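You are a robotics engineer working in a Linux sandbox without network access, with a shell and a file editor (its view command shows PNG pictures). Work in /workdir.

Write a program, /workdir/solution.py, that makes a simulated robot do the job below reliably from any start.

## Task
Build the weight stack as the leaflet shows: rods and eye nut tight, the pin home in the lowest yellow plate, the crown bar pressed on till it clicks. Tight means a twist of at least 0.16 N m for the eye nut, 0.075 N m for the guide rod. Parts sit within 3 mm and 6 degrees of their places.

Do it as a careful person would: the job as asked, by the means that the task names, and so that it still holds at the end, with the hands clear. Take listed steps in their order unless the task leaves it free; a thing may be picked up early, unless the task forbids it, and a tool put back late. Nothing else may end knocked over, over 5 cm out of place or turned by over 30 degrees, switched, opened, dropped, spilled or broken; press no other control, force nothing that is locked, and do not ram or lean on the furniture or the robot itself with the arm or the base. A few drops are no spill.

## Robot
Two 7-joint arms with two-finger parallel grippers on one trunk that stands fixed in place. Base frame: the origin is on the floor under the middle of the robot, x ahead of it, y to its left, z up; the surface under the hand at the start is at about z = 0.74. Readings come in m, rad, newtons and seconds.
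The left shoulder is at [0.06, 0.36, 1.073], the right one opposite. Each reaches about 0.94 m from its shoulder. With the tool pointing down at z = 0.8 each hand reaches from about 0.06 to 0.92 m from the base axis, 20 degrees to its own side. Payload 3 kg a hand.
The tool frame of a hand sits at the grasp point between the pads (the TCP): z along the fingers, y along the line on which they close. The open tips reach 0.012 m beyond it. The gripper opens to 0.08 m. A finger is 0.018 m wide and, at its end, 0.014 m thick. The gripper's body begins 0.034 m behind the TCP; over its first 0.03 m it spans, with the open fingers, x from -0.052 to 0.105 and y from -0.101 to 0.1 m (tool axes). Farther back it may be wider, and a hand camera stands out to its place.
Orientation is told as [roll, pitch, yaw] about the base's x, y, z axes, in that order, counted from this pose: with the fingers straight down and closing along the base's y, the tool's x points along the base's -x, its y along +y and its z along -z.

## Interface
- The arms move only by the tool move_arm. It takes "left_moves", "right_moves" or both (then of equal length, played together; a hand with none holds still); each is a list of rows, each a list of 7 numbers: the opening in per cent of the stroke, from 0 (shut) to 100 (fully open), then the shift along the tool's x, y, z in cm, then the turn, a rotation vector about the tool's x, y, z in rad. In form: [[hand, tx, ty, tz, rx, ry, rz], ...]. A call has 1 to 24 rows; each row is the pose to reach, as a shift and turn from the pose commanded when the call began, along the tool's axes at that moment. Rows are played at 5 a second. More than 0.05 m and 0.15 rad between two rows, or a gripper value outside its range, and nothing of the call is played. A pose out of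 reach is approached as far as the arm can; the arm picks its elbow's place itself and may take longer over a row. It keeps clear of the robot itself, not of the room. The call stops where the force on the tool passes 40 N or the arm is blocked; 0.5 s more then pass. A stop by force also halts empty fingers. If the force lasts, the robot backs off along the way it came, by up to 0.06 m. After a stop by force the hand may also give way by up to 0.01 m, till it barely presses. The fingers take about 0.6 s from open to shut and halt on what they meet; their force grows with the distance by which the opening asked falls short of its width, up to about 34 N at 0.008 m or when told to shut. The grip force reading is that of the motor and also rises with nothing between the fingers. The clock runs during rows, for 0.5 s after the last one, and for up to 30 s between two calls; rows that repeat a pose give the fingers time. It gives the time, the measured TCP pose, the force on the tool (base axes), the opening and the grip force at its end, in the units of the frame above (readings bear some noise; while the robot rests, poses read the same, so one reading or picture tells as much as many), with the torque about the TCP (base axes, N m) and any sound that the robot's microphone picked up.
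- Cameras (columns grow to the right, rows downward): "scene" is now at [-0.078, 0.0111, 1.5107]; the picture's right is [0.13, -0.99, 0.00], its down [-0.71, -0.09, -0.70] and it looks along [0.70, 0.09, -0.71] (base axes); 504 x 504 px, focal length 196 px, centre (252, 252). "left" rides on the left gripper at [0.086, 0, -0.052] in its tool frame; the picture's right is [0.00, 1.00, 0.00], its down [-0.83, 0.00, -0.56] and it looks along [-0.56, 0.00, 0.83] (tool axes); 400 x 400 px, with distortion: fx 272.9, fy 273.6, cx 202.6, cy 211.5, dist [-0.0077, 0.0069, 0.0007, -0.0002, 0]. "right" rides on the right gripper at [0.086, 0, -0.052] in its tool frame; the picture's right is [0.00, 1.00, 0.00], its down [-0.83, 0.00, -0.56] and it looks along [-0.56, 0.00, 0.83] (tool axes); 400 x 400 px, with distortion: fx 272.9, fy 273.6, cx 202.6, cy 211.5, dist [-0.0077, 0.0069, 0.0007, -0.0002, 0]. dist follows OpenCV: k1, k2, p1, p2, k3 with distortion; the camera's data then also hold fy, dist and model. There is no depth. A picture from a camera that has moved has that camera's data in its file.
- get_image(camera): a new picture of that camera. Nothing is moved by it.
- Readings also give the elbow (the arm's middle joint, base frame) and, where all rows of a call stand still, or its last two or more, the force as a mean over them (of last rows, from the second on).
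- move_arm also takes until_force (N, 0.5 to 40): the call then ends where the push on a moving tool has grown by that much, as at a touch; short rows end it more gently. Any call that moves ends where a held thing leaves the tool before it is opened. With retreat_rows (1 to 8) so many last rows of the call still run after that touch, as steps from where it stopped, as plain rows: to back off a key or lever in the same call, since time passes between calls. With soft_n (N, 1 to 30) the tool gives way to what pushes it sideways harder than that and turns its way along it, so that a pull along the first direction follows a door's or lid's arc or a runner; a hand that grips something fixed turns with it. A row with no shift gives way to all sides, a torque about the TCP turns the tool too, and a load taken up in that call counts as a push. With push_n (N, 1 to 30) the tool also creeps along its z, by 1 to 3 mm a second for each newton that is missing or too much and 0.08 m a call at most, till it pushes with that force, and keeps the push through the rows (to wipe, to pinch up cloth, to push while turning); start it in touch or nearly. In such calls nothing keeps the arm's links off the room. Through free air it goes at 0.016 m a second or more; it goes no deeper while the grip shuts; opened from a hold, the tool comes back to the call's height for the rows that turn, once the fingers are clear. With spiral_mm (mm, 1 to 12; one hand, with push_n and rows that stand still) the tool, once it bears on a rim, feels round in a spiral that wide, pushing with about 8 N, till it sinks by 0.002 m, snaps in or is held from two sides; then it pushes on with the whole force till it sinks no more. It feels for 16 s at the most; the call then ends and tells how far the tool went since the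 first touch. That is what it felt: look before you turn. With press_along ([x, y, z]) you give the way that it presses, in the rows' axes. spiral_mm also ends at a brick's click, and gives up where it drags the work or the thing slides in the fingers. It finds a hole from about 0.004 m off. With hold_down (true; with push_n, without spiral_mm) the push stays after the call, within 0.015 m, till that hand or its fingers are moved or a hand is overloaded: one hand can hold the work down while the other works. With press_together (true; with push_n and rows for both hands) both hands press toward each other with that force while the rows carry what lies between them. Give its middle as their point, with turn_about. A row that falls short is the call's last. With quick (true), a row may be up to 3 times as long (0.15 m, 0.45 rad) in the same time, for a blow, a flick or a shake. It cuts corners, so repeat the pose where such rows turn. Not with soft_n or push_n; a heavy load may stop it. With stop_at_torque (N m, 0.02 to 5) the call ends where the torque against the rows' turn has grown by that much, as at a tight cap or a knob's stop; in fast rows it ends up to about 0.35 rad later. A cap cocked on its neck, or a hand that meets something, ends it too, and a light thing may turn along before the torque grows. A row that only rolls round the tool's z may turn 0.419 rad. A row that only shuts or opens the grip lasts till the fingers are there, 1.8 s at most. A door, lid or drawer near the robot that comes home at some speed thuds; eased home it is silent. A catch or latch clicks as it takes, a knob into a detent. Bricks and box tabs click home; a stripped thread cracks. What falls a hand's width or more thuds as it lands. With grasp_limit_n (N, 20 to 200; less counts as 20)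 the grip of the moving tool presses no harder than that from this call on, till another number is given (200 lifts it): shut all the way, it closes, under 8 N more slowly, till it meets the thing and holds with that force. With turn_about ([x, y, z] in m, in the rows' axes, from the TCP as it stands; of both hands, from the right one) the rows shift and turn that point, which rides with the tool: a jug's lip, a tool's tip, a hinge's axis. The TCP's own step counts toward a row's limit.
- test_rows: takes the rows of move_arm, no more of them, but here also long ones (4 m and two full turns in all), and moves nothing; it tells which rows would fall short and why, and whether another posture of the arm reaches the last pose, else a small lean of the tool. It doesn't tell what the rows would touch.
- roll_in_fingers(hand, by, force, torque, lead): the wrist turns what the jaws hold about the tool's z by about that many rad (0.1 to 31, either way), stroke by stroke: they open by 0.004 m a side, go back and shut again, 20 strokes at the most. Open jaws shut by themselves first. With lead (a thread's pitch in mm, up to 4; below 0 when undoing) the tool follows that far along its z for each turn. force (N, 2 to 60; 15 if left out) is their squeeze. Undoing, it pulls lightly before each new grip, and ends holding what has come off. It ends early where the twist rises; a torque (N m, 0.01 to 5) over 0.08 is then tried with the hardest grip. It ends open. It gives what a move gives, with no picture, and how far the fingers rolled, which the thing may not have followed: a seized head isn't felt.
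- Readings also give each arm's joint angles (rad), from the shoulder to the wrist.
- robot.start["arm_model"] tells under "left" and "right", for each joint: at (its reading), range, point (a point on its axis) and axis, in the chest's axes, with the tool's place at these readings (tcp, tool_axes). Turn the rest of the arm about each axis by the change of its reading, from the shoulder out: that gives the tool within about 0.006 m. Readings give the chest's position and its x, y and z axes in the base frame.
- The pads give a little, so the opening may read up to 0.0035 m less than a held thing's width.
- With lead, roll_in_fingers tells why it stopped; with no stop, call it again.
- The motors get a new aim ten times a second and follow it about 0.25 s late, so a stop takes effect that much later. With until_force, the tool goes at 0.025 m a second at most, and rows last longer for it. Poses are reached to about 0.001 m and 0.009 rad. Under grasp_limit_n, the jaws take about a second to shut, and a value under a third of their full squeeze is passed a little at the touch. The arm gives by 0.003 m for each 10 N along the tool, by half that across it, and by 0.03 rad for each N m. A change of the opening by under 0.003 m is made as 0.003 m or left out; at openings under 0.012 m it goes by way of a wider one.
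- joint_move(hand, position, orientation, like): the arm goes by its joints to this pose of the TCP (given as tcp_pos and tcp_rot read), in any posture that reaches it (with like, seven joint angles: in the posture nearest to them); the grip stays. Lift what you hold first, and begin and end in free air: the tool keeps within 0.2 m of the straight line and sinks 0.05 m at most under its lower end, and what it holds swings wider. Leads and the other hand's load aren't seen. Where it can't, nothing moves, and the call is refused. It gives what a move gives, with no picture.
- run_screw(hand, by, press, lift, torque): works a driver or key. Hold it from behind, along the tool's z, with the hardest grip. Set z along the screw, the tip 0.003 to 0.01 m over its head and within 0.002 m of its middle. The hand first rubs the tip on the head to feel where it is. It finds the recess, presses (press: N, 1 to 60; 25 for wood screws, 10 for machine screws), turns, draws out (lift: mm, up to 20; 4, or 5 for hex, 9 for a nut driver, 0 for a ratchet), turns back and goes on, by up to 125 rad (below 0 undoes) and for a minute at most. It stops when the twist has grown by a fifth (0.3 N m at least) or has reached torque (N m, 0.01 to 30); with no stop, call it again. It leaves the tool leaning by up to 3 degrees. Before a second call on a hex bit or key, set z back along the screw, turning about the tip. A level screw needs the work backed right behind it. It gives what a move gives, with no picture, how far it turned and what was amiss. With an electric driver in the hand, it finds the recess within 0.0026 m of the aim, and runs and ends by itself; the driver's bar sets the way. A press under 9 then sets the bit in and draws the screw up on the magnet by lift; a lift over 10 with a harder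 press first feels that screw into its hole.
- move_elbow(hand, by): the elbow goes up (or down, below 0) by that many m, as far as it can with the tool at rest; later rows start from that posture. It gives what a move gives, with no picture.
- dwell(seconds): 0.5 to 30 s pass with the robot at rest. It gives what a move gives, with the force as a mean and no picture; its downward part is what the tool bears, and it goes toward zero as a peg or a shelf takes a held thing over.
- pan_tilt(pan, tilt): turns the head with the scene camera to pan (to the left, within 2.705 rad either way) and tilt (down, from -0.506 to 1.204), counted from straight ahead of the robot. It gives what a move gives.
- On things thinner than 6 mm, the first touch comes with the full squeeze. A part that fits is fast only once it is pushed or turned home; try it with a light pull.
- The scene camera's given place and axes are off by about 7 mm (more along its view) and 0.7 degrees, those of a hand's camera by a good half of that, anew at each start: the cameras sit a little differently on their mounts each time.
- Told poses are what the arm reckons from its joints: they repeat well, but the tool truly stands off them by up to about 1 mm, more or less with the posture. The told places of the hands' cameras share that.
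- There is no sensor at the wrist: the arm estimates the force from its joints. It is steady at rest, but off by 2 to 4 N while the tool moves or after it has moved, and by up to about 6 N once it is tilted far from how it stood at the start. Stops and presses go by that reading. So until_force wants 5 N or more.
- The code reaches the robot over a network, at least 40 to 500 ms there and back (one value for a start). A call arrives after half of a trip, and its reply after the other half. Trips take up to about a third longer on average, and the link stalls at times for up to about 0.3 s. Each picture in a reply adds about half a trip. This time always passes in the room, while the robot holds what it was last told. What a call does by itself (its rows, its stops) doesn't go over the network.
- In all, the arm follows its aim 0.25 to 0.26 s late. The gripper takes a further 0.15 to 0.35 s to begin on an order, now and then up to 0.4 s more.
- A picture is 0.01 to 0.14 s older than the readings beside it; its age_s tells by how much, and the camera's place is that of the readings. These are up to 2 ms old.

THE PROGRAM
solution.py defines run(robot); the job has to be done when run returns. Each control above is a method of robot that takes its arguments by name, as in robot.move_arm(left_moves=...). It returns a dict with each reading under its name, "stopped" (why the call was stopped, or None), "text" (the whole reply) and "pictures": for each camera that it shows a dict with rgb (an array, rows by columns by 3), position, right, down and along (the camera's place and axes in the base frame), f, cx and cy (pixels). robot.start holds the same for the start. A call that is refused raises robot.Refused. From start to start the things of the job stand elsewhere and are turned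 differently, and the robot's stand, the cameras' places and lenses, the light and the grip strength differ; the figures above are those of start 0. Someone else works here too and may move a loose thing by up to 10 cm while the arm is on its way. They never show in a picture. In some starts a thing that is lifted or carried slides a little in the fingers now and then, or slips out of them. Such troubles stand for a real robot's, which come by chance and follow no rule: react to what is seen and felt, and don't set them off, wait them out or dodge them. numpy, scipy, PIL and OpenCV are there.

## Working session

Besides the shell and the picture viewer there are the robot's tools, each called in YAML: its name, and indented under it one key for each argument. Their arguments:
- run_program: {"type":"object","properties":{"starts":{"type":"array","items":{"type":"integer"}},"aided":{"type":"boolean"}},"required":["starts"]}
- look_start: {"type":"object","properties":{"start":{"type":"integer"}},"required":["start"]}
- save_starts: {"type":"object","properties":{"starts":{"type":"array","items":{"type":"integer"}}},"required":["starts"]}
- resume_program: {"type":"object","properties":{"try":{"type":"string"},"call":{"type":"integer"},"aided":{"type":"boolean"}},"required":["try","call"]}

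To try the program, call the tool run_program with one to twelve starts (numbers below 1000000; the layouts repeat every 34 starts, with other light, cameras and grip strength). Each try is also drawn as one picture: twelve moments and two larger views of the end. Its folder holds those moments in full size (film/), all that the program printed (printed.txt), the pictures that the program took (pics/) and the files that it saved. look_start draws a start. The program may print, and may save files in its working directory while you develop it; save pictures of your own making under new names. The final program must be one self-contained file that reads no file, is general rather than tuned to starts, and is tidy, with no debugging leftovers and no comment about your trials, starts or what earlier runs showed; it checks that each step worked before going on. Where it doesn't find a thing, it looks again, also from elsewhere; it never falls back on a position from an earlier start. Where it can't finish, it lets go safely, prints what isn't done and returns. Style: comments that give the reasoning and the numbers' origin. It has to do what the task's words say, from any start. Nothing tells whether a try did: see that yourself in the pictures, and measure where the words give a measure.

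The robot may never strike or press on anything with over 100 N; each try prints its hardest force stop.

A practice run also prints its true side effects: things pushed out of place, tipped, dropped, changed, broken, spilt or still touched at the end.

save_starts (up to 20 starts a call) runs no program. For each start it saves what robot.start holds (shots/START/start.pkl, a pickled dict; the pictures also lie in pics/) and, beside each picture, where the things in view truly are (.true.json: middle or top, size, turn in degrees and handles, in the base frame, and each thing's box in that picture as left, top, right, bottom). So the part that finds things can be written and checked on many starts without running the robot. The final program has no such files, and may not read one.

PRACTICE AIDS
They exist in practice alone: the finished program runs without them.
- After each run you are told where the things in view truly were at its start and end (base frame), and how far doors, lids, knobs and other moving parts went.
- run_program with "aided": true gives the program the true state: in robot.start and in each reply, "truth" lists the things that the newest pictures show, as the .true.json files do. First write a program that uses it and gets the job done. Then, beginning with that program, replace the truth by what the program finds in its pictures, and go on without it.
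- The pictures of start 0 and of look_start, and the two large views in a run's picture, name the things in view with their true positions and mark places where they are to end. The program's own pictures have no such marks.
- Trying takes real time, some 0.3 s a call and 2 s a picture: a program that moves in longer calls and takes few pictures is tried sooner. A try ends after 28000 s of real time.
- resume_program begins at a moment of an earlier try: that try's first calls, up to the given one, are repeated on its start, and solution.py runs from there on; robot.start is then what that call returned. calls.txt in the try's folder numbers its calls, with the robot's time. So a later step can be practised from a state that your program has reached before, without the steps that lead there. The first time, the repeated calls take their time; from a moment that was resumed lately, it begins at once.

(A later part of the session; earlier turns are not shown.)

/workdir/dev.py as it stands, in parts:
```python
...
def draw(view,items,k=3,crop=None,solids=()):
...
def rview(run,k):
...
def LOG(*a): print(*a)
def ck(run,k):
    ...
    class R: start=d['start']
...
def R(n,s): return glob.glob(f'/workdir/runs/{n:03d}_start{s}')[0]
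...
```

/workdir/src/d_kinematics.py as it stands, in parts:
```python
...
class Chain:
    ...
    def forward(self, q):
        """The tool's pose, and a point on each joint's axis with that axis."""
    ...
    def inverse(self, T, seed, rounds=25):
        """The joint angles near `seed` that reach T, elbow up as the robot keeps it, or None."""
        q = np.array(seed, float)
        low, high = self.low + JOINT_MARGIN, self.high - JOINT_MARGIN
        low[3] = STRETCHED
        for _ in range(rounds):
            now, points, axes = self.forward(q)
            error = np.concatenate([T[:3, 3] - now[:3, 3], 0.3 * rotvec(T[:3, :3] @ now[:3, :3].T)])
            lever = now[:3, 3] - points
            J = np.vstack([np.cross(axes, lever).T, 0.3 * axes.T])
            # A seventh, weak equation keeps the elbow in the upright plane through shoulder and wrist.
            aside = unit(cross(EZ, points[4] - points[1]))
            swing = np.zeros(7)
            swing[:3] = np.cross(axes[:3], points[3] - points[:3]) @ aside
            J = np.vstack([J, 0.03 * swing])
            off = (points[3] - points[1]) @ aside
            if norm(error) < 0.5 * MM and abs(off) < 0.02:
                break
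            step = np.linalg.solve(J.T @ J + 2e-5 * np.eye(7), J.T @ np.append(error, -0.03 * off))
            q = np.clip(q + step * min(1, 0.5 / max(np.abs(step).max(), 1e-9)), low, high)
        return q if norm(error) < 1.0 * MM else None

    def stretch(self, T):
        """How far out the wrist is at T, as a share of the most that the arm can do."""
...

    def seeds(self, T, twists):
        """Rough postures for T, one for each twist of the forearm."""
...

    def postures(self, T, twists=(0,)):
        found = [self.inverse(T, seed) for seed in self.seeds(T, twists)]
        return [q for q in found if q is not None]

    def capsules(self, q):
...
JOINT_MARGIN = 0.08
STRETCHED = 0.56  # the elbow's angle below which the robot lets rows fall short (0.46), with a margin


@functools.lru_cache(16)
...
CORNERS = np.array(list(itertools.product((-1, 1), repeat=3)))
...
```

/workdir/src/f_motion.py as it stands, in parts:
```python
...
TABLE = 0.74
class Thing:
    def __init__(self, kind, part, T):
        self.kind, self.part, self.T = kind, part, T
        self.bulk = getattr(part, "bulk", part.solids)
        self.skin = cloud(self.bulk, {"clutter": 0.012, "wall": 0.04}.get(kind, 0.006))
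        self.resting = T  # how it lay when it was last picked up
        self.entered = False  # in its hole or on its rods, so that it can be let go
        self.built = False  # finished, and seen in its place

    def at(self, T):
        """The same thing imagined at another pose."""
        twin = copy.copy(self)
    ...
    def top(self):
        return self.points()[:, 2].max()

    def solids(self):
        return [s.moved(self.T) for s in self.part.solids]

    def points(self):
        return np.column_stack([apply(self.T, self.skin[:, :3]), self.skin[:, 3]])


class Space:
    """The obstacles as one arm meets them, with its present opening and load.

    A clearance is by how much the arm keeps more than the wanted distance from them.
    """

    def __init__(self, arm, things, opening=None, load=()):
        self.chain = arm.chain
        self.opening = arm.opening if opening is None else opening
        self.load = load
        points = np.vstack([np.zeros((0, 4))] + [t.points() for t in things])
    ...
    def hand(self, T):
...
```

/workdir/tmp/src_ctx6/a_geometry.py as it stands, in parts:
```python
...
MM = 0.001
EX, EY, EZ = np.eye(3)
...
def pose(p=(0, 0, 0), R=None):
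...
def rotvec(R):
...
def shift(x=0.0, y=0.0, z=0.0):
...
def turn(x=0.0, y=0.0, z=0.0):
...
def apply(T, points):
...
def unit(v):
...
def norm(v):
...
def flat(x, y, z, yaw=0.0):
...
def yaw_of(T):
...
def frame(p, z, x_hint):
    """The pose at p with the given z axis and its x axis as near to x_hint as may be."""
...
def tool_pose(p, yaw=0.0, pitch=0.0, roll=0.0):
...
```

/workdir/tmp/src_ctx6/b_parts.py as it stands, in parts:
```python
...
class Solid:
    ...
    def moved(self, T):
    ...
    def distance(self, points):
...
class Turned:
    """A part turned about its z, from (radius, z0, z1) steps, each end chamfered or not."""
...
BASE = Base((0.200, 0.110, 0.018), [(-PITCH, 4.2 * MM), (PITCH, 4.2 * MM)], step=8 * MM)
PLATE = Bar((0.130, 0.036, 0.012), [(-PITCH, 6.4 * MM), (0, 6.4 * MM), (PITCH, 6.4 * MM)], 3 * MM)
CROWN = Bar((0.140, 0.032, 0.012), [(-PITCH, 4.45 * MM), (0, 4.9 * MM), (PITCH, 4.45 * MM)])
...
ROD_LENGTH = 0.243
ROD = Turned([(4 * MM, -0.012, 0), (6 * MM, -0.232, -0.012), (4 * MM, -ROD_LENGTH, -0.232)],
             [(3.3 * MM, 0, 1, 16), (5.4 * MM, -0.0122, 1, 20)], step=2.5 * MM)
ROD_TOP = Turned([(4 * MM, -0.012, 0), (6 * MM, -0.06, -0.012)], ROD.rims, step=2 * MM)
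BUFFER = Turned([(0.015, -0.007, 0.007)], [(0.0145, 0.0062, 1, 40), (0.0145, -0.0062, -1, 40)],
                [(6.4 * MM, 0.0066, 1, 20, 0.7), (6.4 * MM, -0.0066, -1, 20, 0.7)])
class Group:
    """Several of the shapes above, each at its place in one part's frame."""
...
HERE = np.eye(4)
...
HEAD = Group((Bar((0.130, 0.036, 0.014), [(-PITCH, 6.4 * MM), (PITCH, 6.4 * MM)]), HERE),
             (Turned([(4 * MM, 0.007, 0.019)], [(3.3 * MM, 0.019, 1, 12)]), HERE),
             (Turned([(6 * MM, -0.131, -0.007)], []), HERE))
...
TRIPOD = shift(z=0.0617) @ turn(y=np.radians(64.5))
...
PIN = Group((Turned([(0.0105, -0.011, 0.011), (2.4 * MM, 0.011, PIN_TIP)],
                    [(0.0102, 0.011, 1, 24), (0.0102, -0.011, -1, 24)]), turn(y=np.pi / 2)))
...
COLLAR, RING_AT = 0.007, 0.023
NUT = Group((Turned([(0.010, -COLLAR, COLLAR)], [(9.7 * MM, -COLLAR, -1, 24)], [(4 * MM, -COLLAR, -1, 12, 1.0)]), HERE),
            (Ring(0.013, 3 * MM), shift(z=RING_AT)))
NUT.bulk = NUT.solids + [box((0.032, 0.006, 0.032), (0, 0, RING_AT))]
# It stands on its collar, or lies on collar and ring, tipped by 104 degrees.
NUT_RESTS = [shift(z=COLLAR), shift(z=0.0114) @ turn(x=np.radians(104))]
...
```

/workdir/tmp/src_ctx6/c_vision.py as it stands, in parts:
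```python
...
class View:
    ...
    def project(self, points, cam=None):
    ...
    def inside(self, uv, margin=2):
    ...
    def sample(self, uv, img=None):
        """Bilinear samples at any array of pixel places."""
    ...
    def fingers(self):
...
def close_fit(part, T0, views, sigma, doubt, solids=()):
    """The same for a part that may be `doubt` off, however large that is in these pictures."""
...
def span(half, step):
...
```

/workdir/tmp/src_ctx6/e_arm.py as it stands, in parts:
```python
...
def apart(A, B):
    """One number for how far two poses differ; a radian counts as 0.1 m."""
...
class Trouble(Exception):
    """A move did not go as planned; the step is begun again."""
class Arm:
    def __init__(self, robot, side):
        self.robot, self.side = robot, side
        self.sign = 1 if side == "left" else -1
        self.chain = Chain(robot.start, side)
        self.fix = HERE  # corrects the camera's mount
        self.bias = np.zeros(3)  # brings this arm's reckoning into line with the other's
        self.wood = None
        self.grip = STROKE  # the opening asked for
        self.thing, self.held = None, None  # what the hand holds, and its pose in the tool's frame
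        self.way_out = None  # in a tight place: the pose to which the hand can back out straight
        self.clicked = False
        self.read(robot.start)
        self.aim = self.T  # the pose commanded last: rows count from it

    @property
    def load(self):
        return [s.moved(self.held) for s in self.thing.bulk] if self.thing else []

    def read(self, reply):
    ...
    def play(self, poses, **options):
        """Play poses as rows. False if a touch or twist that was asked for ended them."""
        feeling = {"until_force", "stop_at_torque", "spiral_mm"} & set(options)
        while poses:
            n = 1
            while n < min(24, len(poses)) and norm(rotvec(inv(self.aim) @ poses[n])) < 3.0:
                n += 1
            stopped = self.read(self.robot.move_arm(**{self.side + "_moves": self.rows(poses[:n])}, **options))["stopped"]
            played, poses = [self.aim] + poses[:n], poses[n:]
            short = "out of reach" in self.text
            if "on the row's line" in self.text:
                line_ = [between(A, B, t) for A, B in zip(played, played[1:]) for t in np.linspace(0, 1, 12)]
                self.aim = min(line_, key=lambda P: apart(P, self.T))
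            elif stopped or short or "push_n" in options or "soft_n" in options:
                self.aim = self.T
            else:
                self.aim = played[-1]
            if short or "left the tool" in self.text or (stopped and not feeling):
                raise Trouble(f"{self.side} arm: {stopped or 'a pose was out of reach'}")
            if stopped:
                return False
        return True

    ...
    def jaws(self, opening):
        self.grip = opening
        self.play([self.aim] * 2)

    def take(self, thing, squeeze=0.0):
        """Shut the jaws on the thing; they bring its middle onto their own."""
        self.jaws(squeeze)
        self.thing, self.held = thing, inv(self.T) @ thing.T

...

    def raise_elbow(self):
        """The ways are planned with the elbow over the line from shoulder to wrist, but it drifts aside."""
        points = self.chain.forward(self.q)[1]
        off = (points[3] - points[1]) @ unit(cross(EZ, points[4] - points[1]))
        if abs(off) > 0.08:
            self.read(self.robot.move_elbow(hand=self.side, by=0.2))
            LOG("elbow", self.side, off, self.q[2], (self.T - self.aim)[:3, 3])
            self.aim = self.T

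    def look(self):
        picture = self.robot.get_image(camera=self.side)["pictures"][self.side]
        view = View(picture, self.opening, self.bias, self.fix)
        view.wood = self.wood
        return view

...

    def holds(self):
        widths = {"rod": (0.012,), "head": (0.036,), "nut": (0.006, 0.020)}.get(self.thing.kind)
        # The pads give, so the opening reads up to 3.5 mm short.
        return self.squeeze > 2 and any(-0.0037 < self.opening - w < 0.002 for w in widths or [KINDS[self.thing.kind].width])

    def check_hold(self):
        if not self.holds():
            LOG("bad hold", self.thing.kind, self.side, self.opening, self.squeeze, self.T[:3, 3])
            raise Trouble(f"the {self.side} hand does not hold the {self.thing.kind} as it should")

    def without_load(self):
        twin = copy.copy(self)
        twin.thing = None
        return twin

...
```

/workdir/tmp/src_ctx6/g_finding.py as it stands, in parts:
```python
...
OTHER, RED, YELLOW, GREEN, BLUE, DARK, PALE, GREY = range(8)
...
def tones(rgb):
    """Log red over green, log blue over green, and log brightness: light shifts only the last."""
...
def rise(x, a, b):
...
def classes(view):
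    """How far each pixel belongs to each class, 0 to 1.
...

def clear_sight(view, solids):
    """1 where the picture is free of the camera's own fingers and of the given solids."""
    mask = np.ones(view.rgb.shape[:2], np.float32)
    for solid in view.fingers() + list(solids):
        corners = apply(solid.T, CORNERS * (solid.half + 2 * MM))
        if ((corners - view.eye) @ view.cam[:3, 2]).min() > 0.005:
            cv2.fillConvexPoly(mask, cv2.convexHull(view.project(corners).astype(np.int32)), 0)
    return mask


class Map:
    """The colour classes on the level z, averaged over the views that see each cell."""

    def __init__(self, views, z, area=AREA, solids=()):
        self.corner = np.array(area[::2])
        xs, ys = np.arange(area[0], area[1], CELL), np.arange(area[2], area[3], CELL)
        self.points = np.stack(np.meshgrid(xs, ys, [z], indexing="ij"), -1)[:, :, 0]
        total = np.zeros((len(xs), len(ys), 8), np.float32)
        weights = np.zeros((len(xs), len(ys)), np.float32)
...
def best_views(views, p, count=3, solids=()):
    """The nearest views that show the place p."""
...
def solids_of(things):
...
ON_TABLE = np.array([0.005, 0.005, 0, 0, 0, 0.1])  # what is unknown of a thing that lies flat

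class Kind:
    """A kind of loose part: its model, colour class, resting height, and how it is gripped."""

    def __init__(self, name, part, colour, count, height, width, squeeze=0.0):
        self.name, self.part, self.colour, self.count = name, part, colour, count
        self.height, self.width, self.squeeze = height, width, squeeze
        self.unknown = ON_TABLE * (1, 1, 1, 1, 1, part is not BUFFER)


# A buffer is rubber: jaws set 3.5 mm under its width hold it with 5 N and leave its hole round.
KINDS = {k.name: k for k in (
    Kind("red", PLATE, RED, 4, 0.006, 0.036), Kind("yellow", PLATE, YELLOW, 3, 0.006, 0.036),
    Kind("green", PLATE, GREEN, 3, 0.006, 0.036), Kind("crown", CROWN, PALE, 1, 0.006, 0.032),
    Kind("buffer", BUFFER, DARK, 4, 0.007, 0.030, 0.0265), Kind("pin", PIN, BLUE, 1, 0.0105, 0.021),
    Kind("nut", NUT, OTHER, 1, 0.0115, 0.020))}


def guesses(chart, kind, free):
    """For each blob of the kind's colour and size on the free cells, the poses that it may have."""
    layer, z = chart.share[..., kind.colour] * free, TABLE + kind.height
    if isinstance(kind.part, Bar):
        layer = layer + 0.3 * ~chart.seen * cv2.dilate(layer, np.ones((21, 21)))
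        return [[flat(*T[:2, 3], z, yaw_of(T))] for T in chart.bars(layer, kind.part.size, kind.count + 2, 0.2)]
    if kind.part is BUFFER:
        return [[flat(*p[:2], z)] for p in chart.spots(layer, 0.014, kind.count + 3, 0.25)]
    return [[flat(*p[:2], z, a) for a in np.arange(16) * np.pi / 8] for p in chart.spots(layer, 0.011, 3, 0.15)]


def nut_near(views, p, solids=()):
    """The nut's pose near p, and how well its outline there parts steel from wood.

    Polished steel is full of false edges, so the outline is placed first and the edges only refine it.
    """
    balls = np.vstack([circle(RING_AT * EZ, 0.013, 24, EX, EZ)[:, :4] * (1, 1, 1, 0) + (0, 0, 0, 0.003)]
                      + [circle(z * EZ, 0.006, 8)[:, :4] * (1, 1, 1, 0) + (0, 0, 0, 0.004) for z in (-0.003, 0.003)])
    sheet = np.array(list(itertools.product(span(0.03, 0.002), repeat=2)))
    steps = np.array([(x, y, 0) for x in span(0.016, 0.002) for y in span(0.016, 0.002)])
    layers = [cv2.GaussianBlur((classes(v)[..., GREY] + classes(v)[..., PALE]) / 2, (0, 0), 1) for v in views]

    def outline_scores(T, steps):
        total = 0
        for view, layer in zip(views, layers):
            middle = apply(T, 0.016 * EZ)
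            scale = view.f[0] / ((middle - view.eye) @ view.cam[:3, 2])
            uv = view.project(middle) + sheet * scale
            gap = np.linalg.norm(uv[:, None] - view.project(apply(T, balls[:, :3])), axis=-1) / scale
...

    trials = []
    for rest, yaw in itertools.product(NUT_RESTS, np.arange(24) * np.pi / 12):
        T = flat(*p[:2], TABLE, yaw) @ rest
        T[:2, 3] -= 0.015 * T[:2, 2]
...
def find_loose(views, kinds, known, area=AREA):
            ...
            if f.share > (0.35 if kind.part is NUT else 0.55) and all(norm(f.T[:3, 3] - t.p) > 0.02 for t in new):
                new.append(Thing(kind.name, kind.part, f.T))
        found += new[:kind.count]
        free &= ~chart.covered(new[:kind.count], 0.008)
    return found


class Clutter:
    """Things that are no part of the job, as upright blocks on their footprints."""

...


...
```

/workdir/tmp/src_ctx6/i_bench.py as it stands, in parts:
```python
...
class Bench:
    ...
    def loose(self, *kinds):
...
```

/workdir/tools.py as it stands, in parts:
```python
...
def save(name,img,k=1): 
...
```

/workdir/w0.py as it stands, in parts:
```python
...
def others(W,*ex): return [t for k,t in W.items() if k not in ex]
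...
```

View /workdir/tmp/a.png

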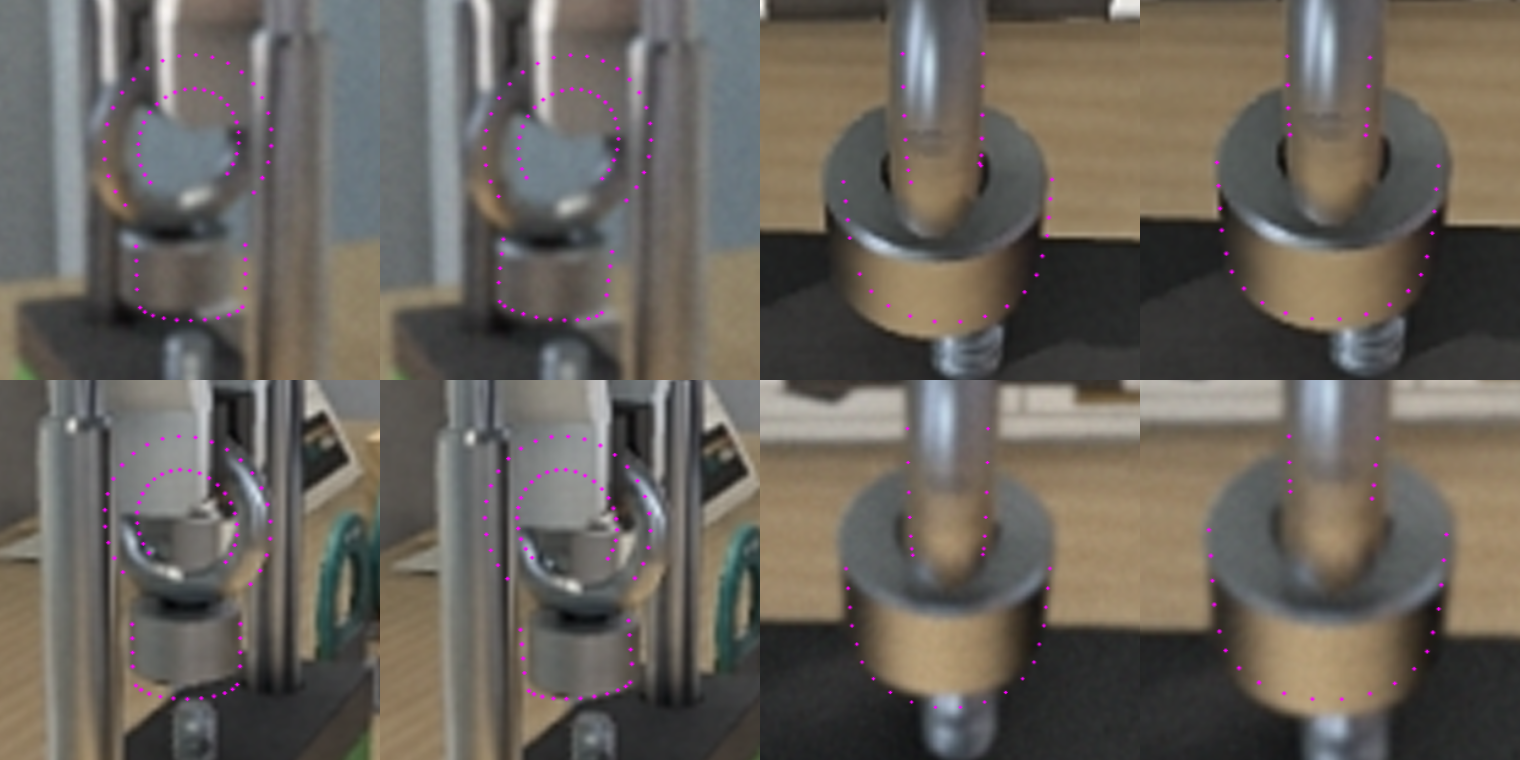

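```bash
cd /workdir; python3 - <<'E'
def sub(p,*pairs):
    s=open(p).read()
    for a,b in zip(pairs[::2],pairs[1::2]):
        assert s.count(a)==1,(p,a,s.count(a)); s=s.replace(a,b)
    open(p,'w').write(s)
open('tmp/sub.py','w').write('''def sub(p,*pairs):
    p='/workdir/src/'+p if '/' not in p else p; s=open(p).read()
    for a,b in zip(pairs[::2],pairs[1::2]):
        assert s.count(a)==1,(p,a,s.count(a)); s=s.replace(a,b)
    open(p,'w').write(s)
def cut(p,start,end,new):
    p='/workdir/src/'+p if '/' not in p else p; s=open(p).read(); assert s.count(start)==1,(p,start,s.count(start))
    a=s.index(start); b=s.index(end,a+1) if end else len(s); open(p,'w').write(s[:a]+new+s[b:])
''')
exec(open('tmp/sub.py').read())
sub('b_parts.py',
'''ROD = Turned([(4 * MM, -0.012, 0), (6 * MM, -0.232, -0.012), (4 * MM, -ROD_LENGTH, -0.232)],
             [(3.3 * MM, 0, 1, 16), (5.4 * MM, -0.0122, 1, 20)], step=2.5 * MM)
ROD_TOP = Turned([(4 * MM, -0.012, 0), (6 * MM, -0.06, -0.012)], ROD.rims, step=2 * MM)''',
'''ROD = Turned([(4 * MM, -0.012, 0), (6 * MM, -0.232, -0.012), (4 * MM, -ROD_LENGTH, -0.232)],
             [(3.3 * MM, 0, 1, 16), (5.4 * MM, -0.0122, 1, 20), (5.8 * MM, -0.232, -1, 20), (2.9 * MM, -ROD_LENGTH, -1, 12)],
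             step=2.5 * MM)
ROD_TOP = Turned([(4 * MM, -0.012, 0), (6 * MM, -0.06, -0.012)], ROD.rims[:2], step=2 * MM)''',
'''NUT.bulk = ''','''# The polished ring is full of false edges; the collar alone tells better how the nut hangs.
NUT_COLLAR = Turned([(0.0102, -COLLAR, COLLAR)], [(9.9 * MM, -COLLAR, -1, 32)], [(9.9 * MM, COLLAR, 1, 32, 1.0)], 1.5 * MM)
NUT.bulk = ''')
sub('d_kinematics.py',
'''        low[3] = STRETCHED
''','''        low[3], low[5] = STRETCHED, min(WRIST_BENT, q[5])
''',
'''STRETCHED = 0.56  # the elbow's angle below which the robot lets rows fall short (0.46), with a margin
''','''STRETCHED = 0.56  # the elbow's angle below which the robot lets rows fall short (0.46), with a margin
WRIST_BENT = 0.15  # with the wrist straighter than this, the robot may pass over to another posture
''',
'''    def postures(self, T, twists=(0,)):
        found = [self.inverse(T, seed) for seed in self.seeds(T, twists)]
        return [q for q in found if q is not None]
''','''    def postures(self, T, twists=(0,)):
        found = [self.inverse(T, seed) for seed in self.seeds(T, twists)] if self.stretch(T) < 1 else []
        return [q for q in found if q is not None]
''')
sub('e_arm.py',
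'''        self.clicked = False
        self.read(robot.start)
''','''        self.clicked = False
        self.failures = []  # poses at which, or on the way to which, there was trouble
        # High up before its own shoulder a hand is out of the way of everything.
        self.home = tool_pose((0.38, self.sign * 0.42, 1.08))
        self.home_posture = self.chain.postures(self.home)[0]
        self.mate = None  # the other arm, imagined at its home
        self.read(robot.start)
''',
'''            short = "out of reach" in self.text
            if "on the row's line" in self.text:''','''            short = "out of reach" in self.text
            if "on the row's line" in self.text:''',
'''            if short or "left the tool" in self.text or (stopped and not feeling):''',
'''            if (short and apart(self.T, played[-1]) > 0.004) or "left the tool" in self.text or (stopped and not feeling):''',
'''        self.grip = opening
        self.play([self.aim] * 2)
''','''        self.grip = opening
        try:
            self.play([self.aim] * 2)
        except Trouble:  # the jolt of the jaws' first touch can end the call early
            LOG("jaws stopped", self.side, self.opening, self.squeeze, self.force)
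            self.play([self.aim] * 2)
''')
cut('e_arm.py','    def raise_elbow(self):','    def look(self):','''    def swing_home(self):
        """Go home by the joints. That also brings back the posture for which the ways are planned."""
        position = [float(v) for v in self.home[:3, 3] - self.bias]
        before = self.q
        try:
            self.read(self.robot.joint_move(hand=self.side, position=position, orientation=[0.0, 0.0, 0.0],
                                            like=[float(a) for a in self.home_posture]))
        except self.robot.Refused as refusal:
            raise Trouble(f"the {self.side} arm cannot swing home: {refusal}") from None
        LOG("swing home", self.side, before, self.q, (self.T - self.home)[:3, 3])
        self.aim = self.T

    def shuns(self, T):
        """What has failed twice is not tried a third time."""
        return sum(apart(T, P) < 0.008 for P in self.failures) >= 2

''')
cut('e_arm.py','    def holds(self):','    def check_hold(self):','''    def holds(self):
        # The pads give, so the opening reads up to 3.5 mm short; the nut's collar reads up to 2.3 mm more.
        widths = {"head": (0.036, 0.012), "nut": (0.006, 0.0205, 0.022)}.get(self.thing.kind, [KINDS[self.thing.kind].width])
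        return self.squeeze > 2 and any(-0.0037 < self.opening - w < 0.002 for w in widths)

''')
cut('e_arm.py','    def without_load(self):','    def points(self):','''    def bare(self, q=None):
        """The same arm imagined without its load, and in another posture if one is given."""
        twin = copy.copy(self)
        twin.thing = None
        if q is not None:
            twin.q, twin.T = q, self.chain.forward(q)[0]
        return twin

''')
sub('f_motion.py',
'''        self.built = False  # finished, and seen in its place
''','''        self.built = False  # finished, and seen in its place
        self.lost = False  # out of the hand, and not yet seen again
        self.share = 0.0  # how well the pictures showed it when it was found
''',
'''        return self.points()[:, 2].max()
''','''        return self.points()[:, 2].max()

    @property
    def standing(self):
        """Whether a rod or the head plate offers its top to a hand."""
        return self.part in (ROD, HEAD) and self.T[2, 2] > 0.3

    @property
    def upended(self):
        """Whether a part has come to stand on an edge or end."""
        return abs(self.T[2, 2]) < 0.6 if self.part in (PLATE, CROWN, BUFFER, PIN) else self.standing and self.T[2, 2] < 0.9

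    @property
    def askew(self):
        """Whether a part lies in any other way than flat on the table."""
        if self.part is NUT:
            return self.p[2] > TABLE + 0.016
        return self.part in (ROD, HEAD) or self.T[2, 2] < 0.998 or abs(self.p[2] - TABLE - KINDS[self.kind].height) > 0.003
''')
# ---------------------------------------------------------------- finding
cut('g_finding.py','def clear_sight(view, solids):','class Map:','''def shadow_of(view, solids):
    """Where the solids are in the picture, with a margin."""
    mask = np.zeros(view.rgb.shape[:2], np.uint8)
    for solid in solids:
        corners = apply(solid.T, CORNERS * (solid.half + 2 * MM))
        if ((corners - view.eye) @ view.cam[:3, 2]).min() > 0.005:
            cv2.fillConvexPoly(mask, cv2.convexHull(view.project(corners).astype(np.int32)), 1)
    return mask > 0


def clear_sight(view, solids):
    """1 where the picture is free of the camera's own fingers and of the given solids."""
    return np.float32(~shadow_of(view, view.fingers() + list(solids)))


''')
cut('g_finding.py','class Kind:','def guesses(','''class Kind:
    """A kind of part: its model, colour class, height when lying, and how it is gripped.

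    `tilts` are rotation vectors for the ways in which it may lie after a fall.
    """

    def __init__(self, name, part, colour, count, height, width, tilts, squeeze=0.0):
        self.name, self.part, self.colour, self.count = name, part, colour, count
        self.height, self.width, self.tilts, self.squeeze = height, width, tilts, squeeze
        self.unknown = ON_TABLE * (1, 1, 1, 1, 1, part is not BUFFER)
        self.unknown_askew = np.array([0.006] * 3 + [0.1 * (part is not PIN), 0.1, 0.1 * (part not in (BUFFER, ROD))])


BAR_TILTS = [(0, 0, 0), (0, 0.13, 0), (0, 0.3, 0), (0.45, 0, 0), (np.pi / 2, 0, 0)]
KINDS = {k.name: k for k in (
    Kind("red", PLATE, RED, 4, 0.006, 0.036, BAR_TILTS),
    Kind("yellow", PLATE, YELLOW, 3, 0.006, 0.036, BAR_TILTS),
    Kind("green", PLATE, GREEN, 3, 0.006, 0.036, BAR_TILTS),
    Kind("crown", CROWN, PALE, 1, 0.006, 0.032, BAR_TILTS),
    # A buffer is rubber: jaws set 3.5 mm under its width hold it with 5 N and leave its hole round.
    Kind("buffer", BUFFER, DARK, 4, 0.007, 0.030, [(0, 0, 0), (0.5, 0, 0), (np.pi / 2, 0, 0)], 0.0265),
    Kind("pin", PIN, BLUE, 1, 0.0105, 0.021, [(0, a, 0) for a in (0, 0.2, -0.3, -np.pi / 2)]),
    Kind("nut", NUT, OTHER, 1, 0.0115, 0.020, [rotvec(T) for T in NUT_RESTS]),
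    Kind("rod", ROD, GREY, 2, 0.006, 0.012, [(0, np.pi / 2 - a, 0) for a in (0, 0.07, 0.14)]),
    Kind("head", HEAD, GREY, 1, 0.018, 0.012, [(1.475, 0, 0), rotvec(TRIPOD)]))}


''')
sub('g_finding.py',
'''def nut_near(views, p, solids=()):
    """The nut's pose near p, and how well its outline there parts steel from wood.
''','''def strangeness(view, kind, known):
    """How far each pixel shows something of this kind's colour that the known things do not account for."""
    tinted = kind.colour in (RED, YELLOW, GREEN, BLUE)
    layer = classes(view)[..., kind.colour if tinted or kind.colour == DARK else GREY].copy()
    for base in (t for t in known if t.part is BASE and not tinted):
        on_base, light = shadow_of(view, base.solids()), tones(view.img)[..., 2]
        if on_base.any():
            lighter = light[on_base] - np.median(light[on_base])
            layer[on_base] *= rise(-lighter if kind.colour == DARK else np.abs(lighter), 0.15, 0.45)
    alike = [t for t in known if t.kind in (kind.name, "clutter") or not (tinted or t.part in (PLATE, BASE) or t.kind == "wall")]
    layer[shadow_of(view, view.fingers() + solids_of(alike))] = 0.3  # there it may be, or not
    return layer


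def nut_near(views, p, solids=(), base=None):
    """The nut's pose near p, and how well its outline there parts steel from the wood, or from the base.
''',
'''    layers = [cv2.GaussianBlur((classes(v)[..., GREY] + classes(v)[..., PALE]) / 2, (0, 0), 1) for v in views]
''','''    layers = [strangeness(v, KINDS["nut"], [base]) if base else (classes(v)[..., GREY] + classes(v)[..., PALE]) / 2 for v in views]
    layers = [cv2.GaussianBlur(layer, (0, 0), 1) for layer in layers]
''',
'''flat(*p[:2], TABLE, yaw) @ rest''','''flat(*p[:2], base.top if base else TABLE, yaw) @ rest''',
'''                new.append(Thing(kind.name, kind.part, f.T))
''','''                new.append(Thing(kind.name, kind.part, f.T))
                new[-1].share = f.share
''',
'''class Clutter:''','''def face_up(kind, T):
    """The same pose of a symmetric part with its z as far up as may be; dead flat if it nearly lies so."""
    if kind.part is PIN and abs(T[2, 0]) < 0.99:
        T = frame(T[:3, 3], EZ - T[2, 0] * T[:3, 0], T[:3, 0])
    elif kind.part in (PLATE, CROWN, BUFFER) and T[2, 2] < 0:
        T = T @ turn(x=np.pi)
    return T if Thing(kind.name, kind.part, T).askew else flat(*T[:2, 3], TABLE + kind.height, yaw_of(T))


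def find_fallen(views, kind, known, area):
    """Parts of this kind that lie anyhow: propped up, on an edge, or on top of others. Best first.

    Space is filled in as far as all pictures show the part's colour there, and the part's
    shape is tried in that at each place, yaw and tilt. The edges then decide among the best.
    """
    cell, layer_height = 0.004, 0.006
    xs, ys = np.arange(area[0], area[1], cell), np.arange(area[2], area[3], cell)
    zs = np.arange(layer_height / 2, 0.13 if kind.part is HEAD else 0.066, layer_height)
    grid = np.stack(np.meshgrid(xs, ys, TABLE + zs, indexing="ij"), -1)
    filled, count = np.zeros(grid.shape[:3], np.float32), np.zeros(grid.shape[:3], np.float32)
    for view in views:
        near = unit(grid[:, :, 0] - view.eye) @ view.cam[:3, 2] > 0.68
        if near.any():
            uv = view.project(grid[near])
            filled[near] += view.inside(uv) * np.sqrt(view.sample(uv, strangeness(view, kind, known)))
            count[near] += view.inside(uv)
    filled = ((filled + 0.1) / (count + 0.3)) ** 2

    model, trials = Thing(kind.name, kind.part, HERE), []
    middle = (model.skin[:, :3].min(0) + model.skin[:, :3].max(0)) / 2
    size = np.linalg.norm(model.skin[:, :3] - middle, axis=1).max()
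    around = np.stack(np.meshgrid(*[span(size + 0.016, cell)] * 2, zs, indexing="ij"), -1)
    for tilt in kind.tilts:
        rest, own = turn(*tilt) @ pose(-middle), []
        points = model.at(rest).points()
        rest = shift(z=-(points[:, 2] - points[:, 3]).min()) @ rest
        for yaw in np.arange(0, 2 * np.pi, min(0.5, 0.011 / size)):
            gap = np.min([s.moved(turn(z=yaw) @ rest).distance(around) for s in model.bulk], axis=0)
            inner, outer = rise(gap, 0.001, -0.002), rise(np.abs(gap - 0.008), 0.004, 0.002)
            kernel = inner / inner.sum() - 0.6 * outer / outer.sum()
            for lift in (0, 2, 3):  # on the table, on a plate, on the base
                score = sum(cv2.filter2D(filled[..., k + lift], -1, kernel[..., k])
                            for k in range(len(zs) - lift) if kernel[..., k].any())
                i, j = np.unravel_index(score.argmax(), score.shape)
                own.append((score[i, j], flat(xs[i], ys[j], TABLE + lift * layer_height, yaw) @ rest))
        trials += sorted(own, key=lambda t: -t[0])[:5]

    tall, found = solids_of(t for t in known if t.top > TABLE + 0.03), []
    for score, T in trials:
        near = best_views(views, apply(T, middle), 4, tall) if score > 0.12 else []
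        if len(near) < 2:
            continue
        if kind.part is NUT:
            f = nut_near(near, apply(T, middle), tall, next(t for t in known if t.part is BASE))
        else:
            f = close_fit(Group((kind.part, pose(-middle))), T @ pose(middle), near, kind.unknown_askew, 0.006, tall)
            f.T = face_up(kind, f.T @ pose(-middle))
        thing = Thing(kind.name, kind.part, f.T)
        thing.share = f.share
        LOG("  fallen?", kind.name, score, f.share, f.count, apply(f.T, middle), f.T[2, :3])
        sunk = any(s.distance(apply(f.T, model.skin[:, :3])).min() < -0.004 for s in solids_of(known))
        if f.share > (0.35 if kind.part is NUT else 0.5) and thing.points()[:, 2].min() > TABLE - 0.004 and not sunk:
            found.append(thing)
    return sorted(found, key=lambda t: -t.share)


class Clutter:''')
E
cat > tmp/f1.py <<'E'
exec(open('/workdir/dev.py').read())
b=ck(R(35,0),3); b.things.remove(b.loose('rod')[0]) ; V=[rview(36,k) for k in range(16,19)]
for v in V: v.wood=b.left.wood
t=time.time(); F=find_fallen(V,KINDS['rod'],b.things,(.4,.95,-.1,.5)); print(time.time()-t,[(f.share,f.p) for f in F][:2])
ims=[draw(v,[(ROD,F[0].T)],1) for v in V]+[np.dstack([(strangeness(v,KINDS['rod'],b.things)*255).astype('u1')[::-1,::-1]]*3) for v in V[:1]]
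save('a.png',grid(ims,4))
E
python3 tmp/f1.py
```

```text
  fallen? rod 0.54100955 0.4553846153846154 325 [0.7249 0.2041 0.7544] [-0.9999 -0.0001 -0.0126]
  fallen? rod 0.52489495 0.47692307692307695 325 [0.7237 0.2038 0.7557] [-1.      0.0001  0.0092]
  fallen? rod 0.5240288 0.4785276073619632 326 [0.7196 0.2029 0.7562] [-0.9998 -0.0002  0.0186]
  fallen? rod 0.49641192 0.43653250773993807 323 [0.7195 0.2037 0.759 ] [-0.9997  0.0001 -0.025 ]
  fallen? rod 0.48802686 0.42857142857142855 322 [0.7215 0.2048 0.7612] [-0.9983 -0.0008 -0.0583]
  fallen? rod 0.53887016 0.6300940438871473 319 [0.729  0.2078 0.757 ] [-0.9946 -0.0014  0.1037]
  fallen? rod 0.49814245 0.3157894736842105 323 [0.7088 0.1994 0.7601] [-0.9965 -0.0007  0.0835]
  fallen? rod 0.46561307 0.4229607250755287 331 [0.7273 0.2043 0.7511] [-0.9973  0.0003  0.0733]
  fallen? rod 0.43447047 0.37846153846153846 325 [0.7255 0.2082 0.7667] [-0.9989  0.0008  0.0477]
  fallen? rod 0.40987086 0.4670846394984326 319 [0.7356 0.2067 0.7526] [-0.9988  0.0015  0.0496]
  fallen? rod 0.60192937 0.6332288401253918 319 [0.7284 0.2082 0.7584] [-0.9935 -0.0016  0.1138]
  fallen? rod 0.3823128 0.43636363636363634 330 [0.7308 0.2082 0.7609] [-0.9897 -0.0004  0.1434]
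  fallen? rod 0.3658652 0.37272727272727274 330 [0.7277 0.2075 0.7595] [-0.9939  0.0015  0.1107]
  fallen? rod 0.36287946 0.39464882943143814 299 [0.6691 0.182  0.7671] [-0.9953 -0.0017  0.0968]
  fallen? rod 0.36271915 0.42452830188679247 318 [0.7332 0.2082 0.7612] [-0.986   0.0048  0.1664]
10.242359161376953 [(0.6332288401253918, array([0.6168, 0.162 , 0.7722])), (0.6300940438871473, array([0.6175, 0.1611, 0.7696]))]
```

```bash
cd /workdir; wc -l src/*; cat mk.sh; cat tmp/sub.py; ls; ls runs | tail -30
```

```text
    84 src/a_geometry.py
   220 src/b_parts.py
   249 src/c_vision.py
   137 src/d_kinematics.py
   187 src/e_arm.py
   157 src/f_motion.py
   398 src/g_finding.py
   166 src/h_planning.py
   209 src/i_bench.py
   215 src/j_handling.py
   111 src/k_fitting.py
   408 src/l_steps.py
  2541 total
#!/bin/bash
# ./mk.sh [run checkpoint [stop]]  -> dev solution.py
cd /workdir; R=None
if [ -n "$1" ] && [ "$1" != "-" ]; then F=$(ls -d /workdir/runs/$1*/ck$(printf %02d $2).pkl); R="'$F'"; python3 -c "import pickle;d=pickle.load(open('$F','rb'));print('try','$F'.split('/')[3],'call',d['call'],'step',d['step'])"; fi
(cat src/*.py dbg.py; echo "RESUME=$R"; echo "STOP=${3:-99}"; cat extra.py 2>/dev/null) > solution.py; python3 -m py_compile solution.py
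def sub(p,*pairs):
    p='/workdir/src/'+p if '/' not in p else p; s=open(p).read()
    for a,b in zip(pairs[::2],pairs[1::2]):
        assert s.count(a)==1,(p,a,s.count(a)); s=s.replace(a,b)
    open(p,'w').write(s)
def cut(p,start,end,new):
    p='/workdir/src/'+p if '/' not in p else p; s=open(p).read(); assert s.count(start)==1,(p,start,s.count(start))
    a=s.index(start); b=s.index(end,a+1) if end else len(s); open(p,'w').write(s[:a]+new+s[b:])
__pycache__
dbg.py
dev.py
exp1.py
exp2.py
exp3.py
exp4.py
exp5.py
exp6.py
exp7.py
exp8.py
exp9.py
fix0.pkl
geo0.py
geo1.py
geo2.py
geo3.py
geo4.py
geo5.py
geo6.py
h0.py
lg.sh
mk.sh
mkexp.sh
mont.py
pics
runs
shots
show.py
sim.py
solution.py
src
start0
tmp
tools.py
w0.py
030_start1
031_start1
032_start1
033_start1
034_start1
035_start0
035_start10
035_start13
035_start2
035_start21
035_start22
035_start30
035_start31
035_start4
035_start6
035_start7
035_start8
036_start0
037_start11
037_start14
037_start15
037_start16
037_start18
037_start19
037_start20
037_start23
037_start25
037_start26
037_start27
037_start28
```

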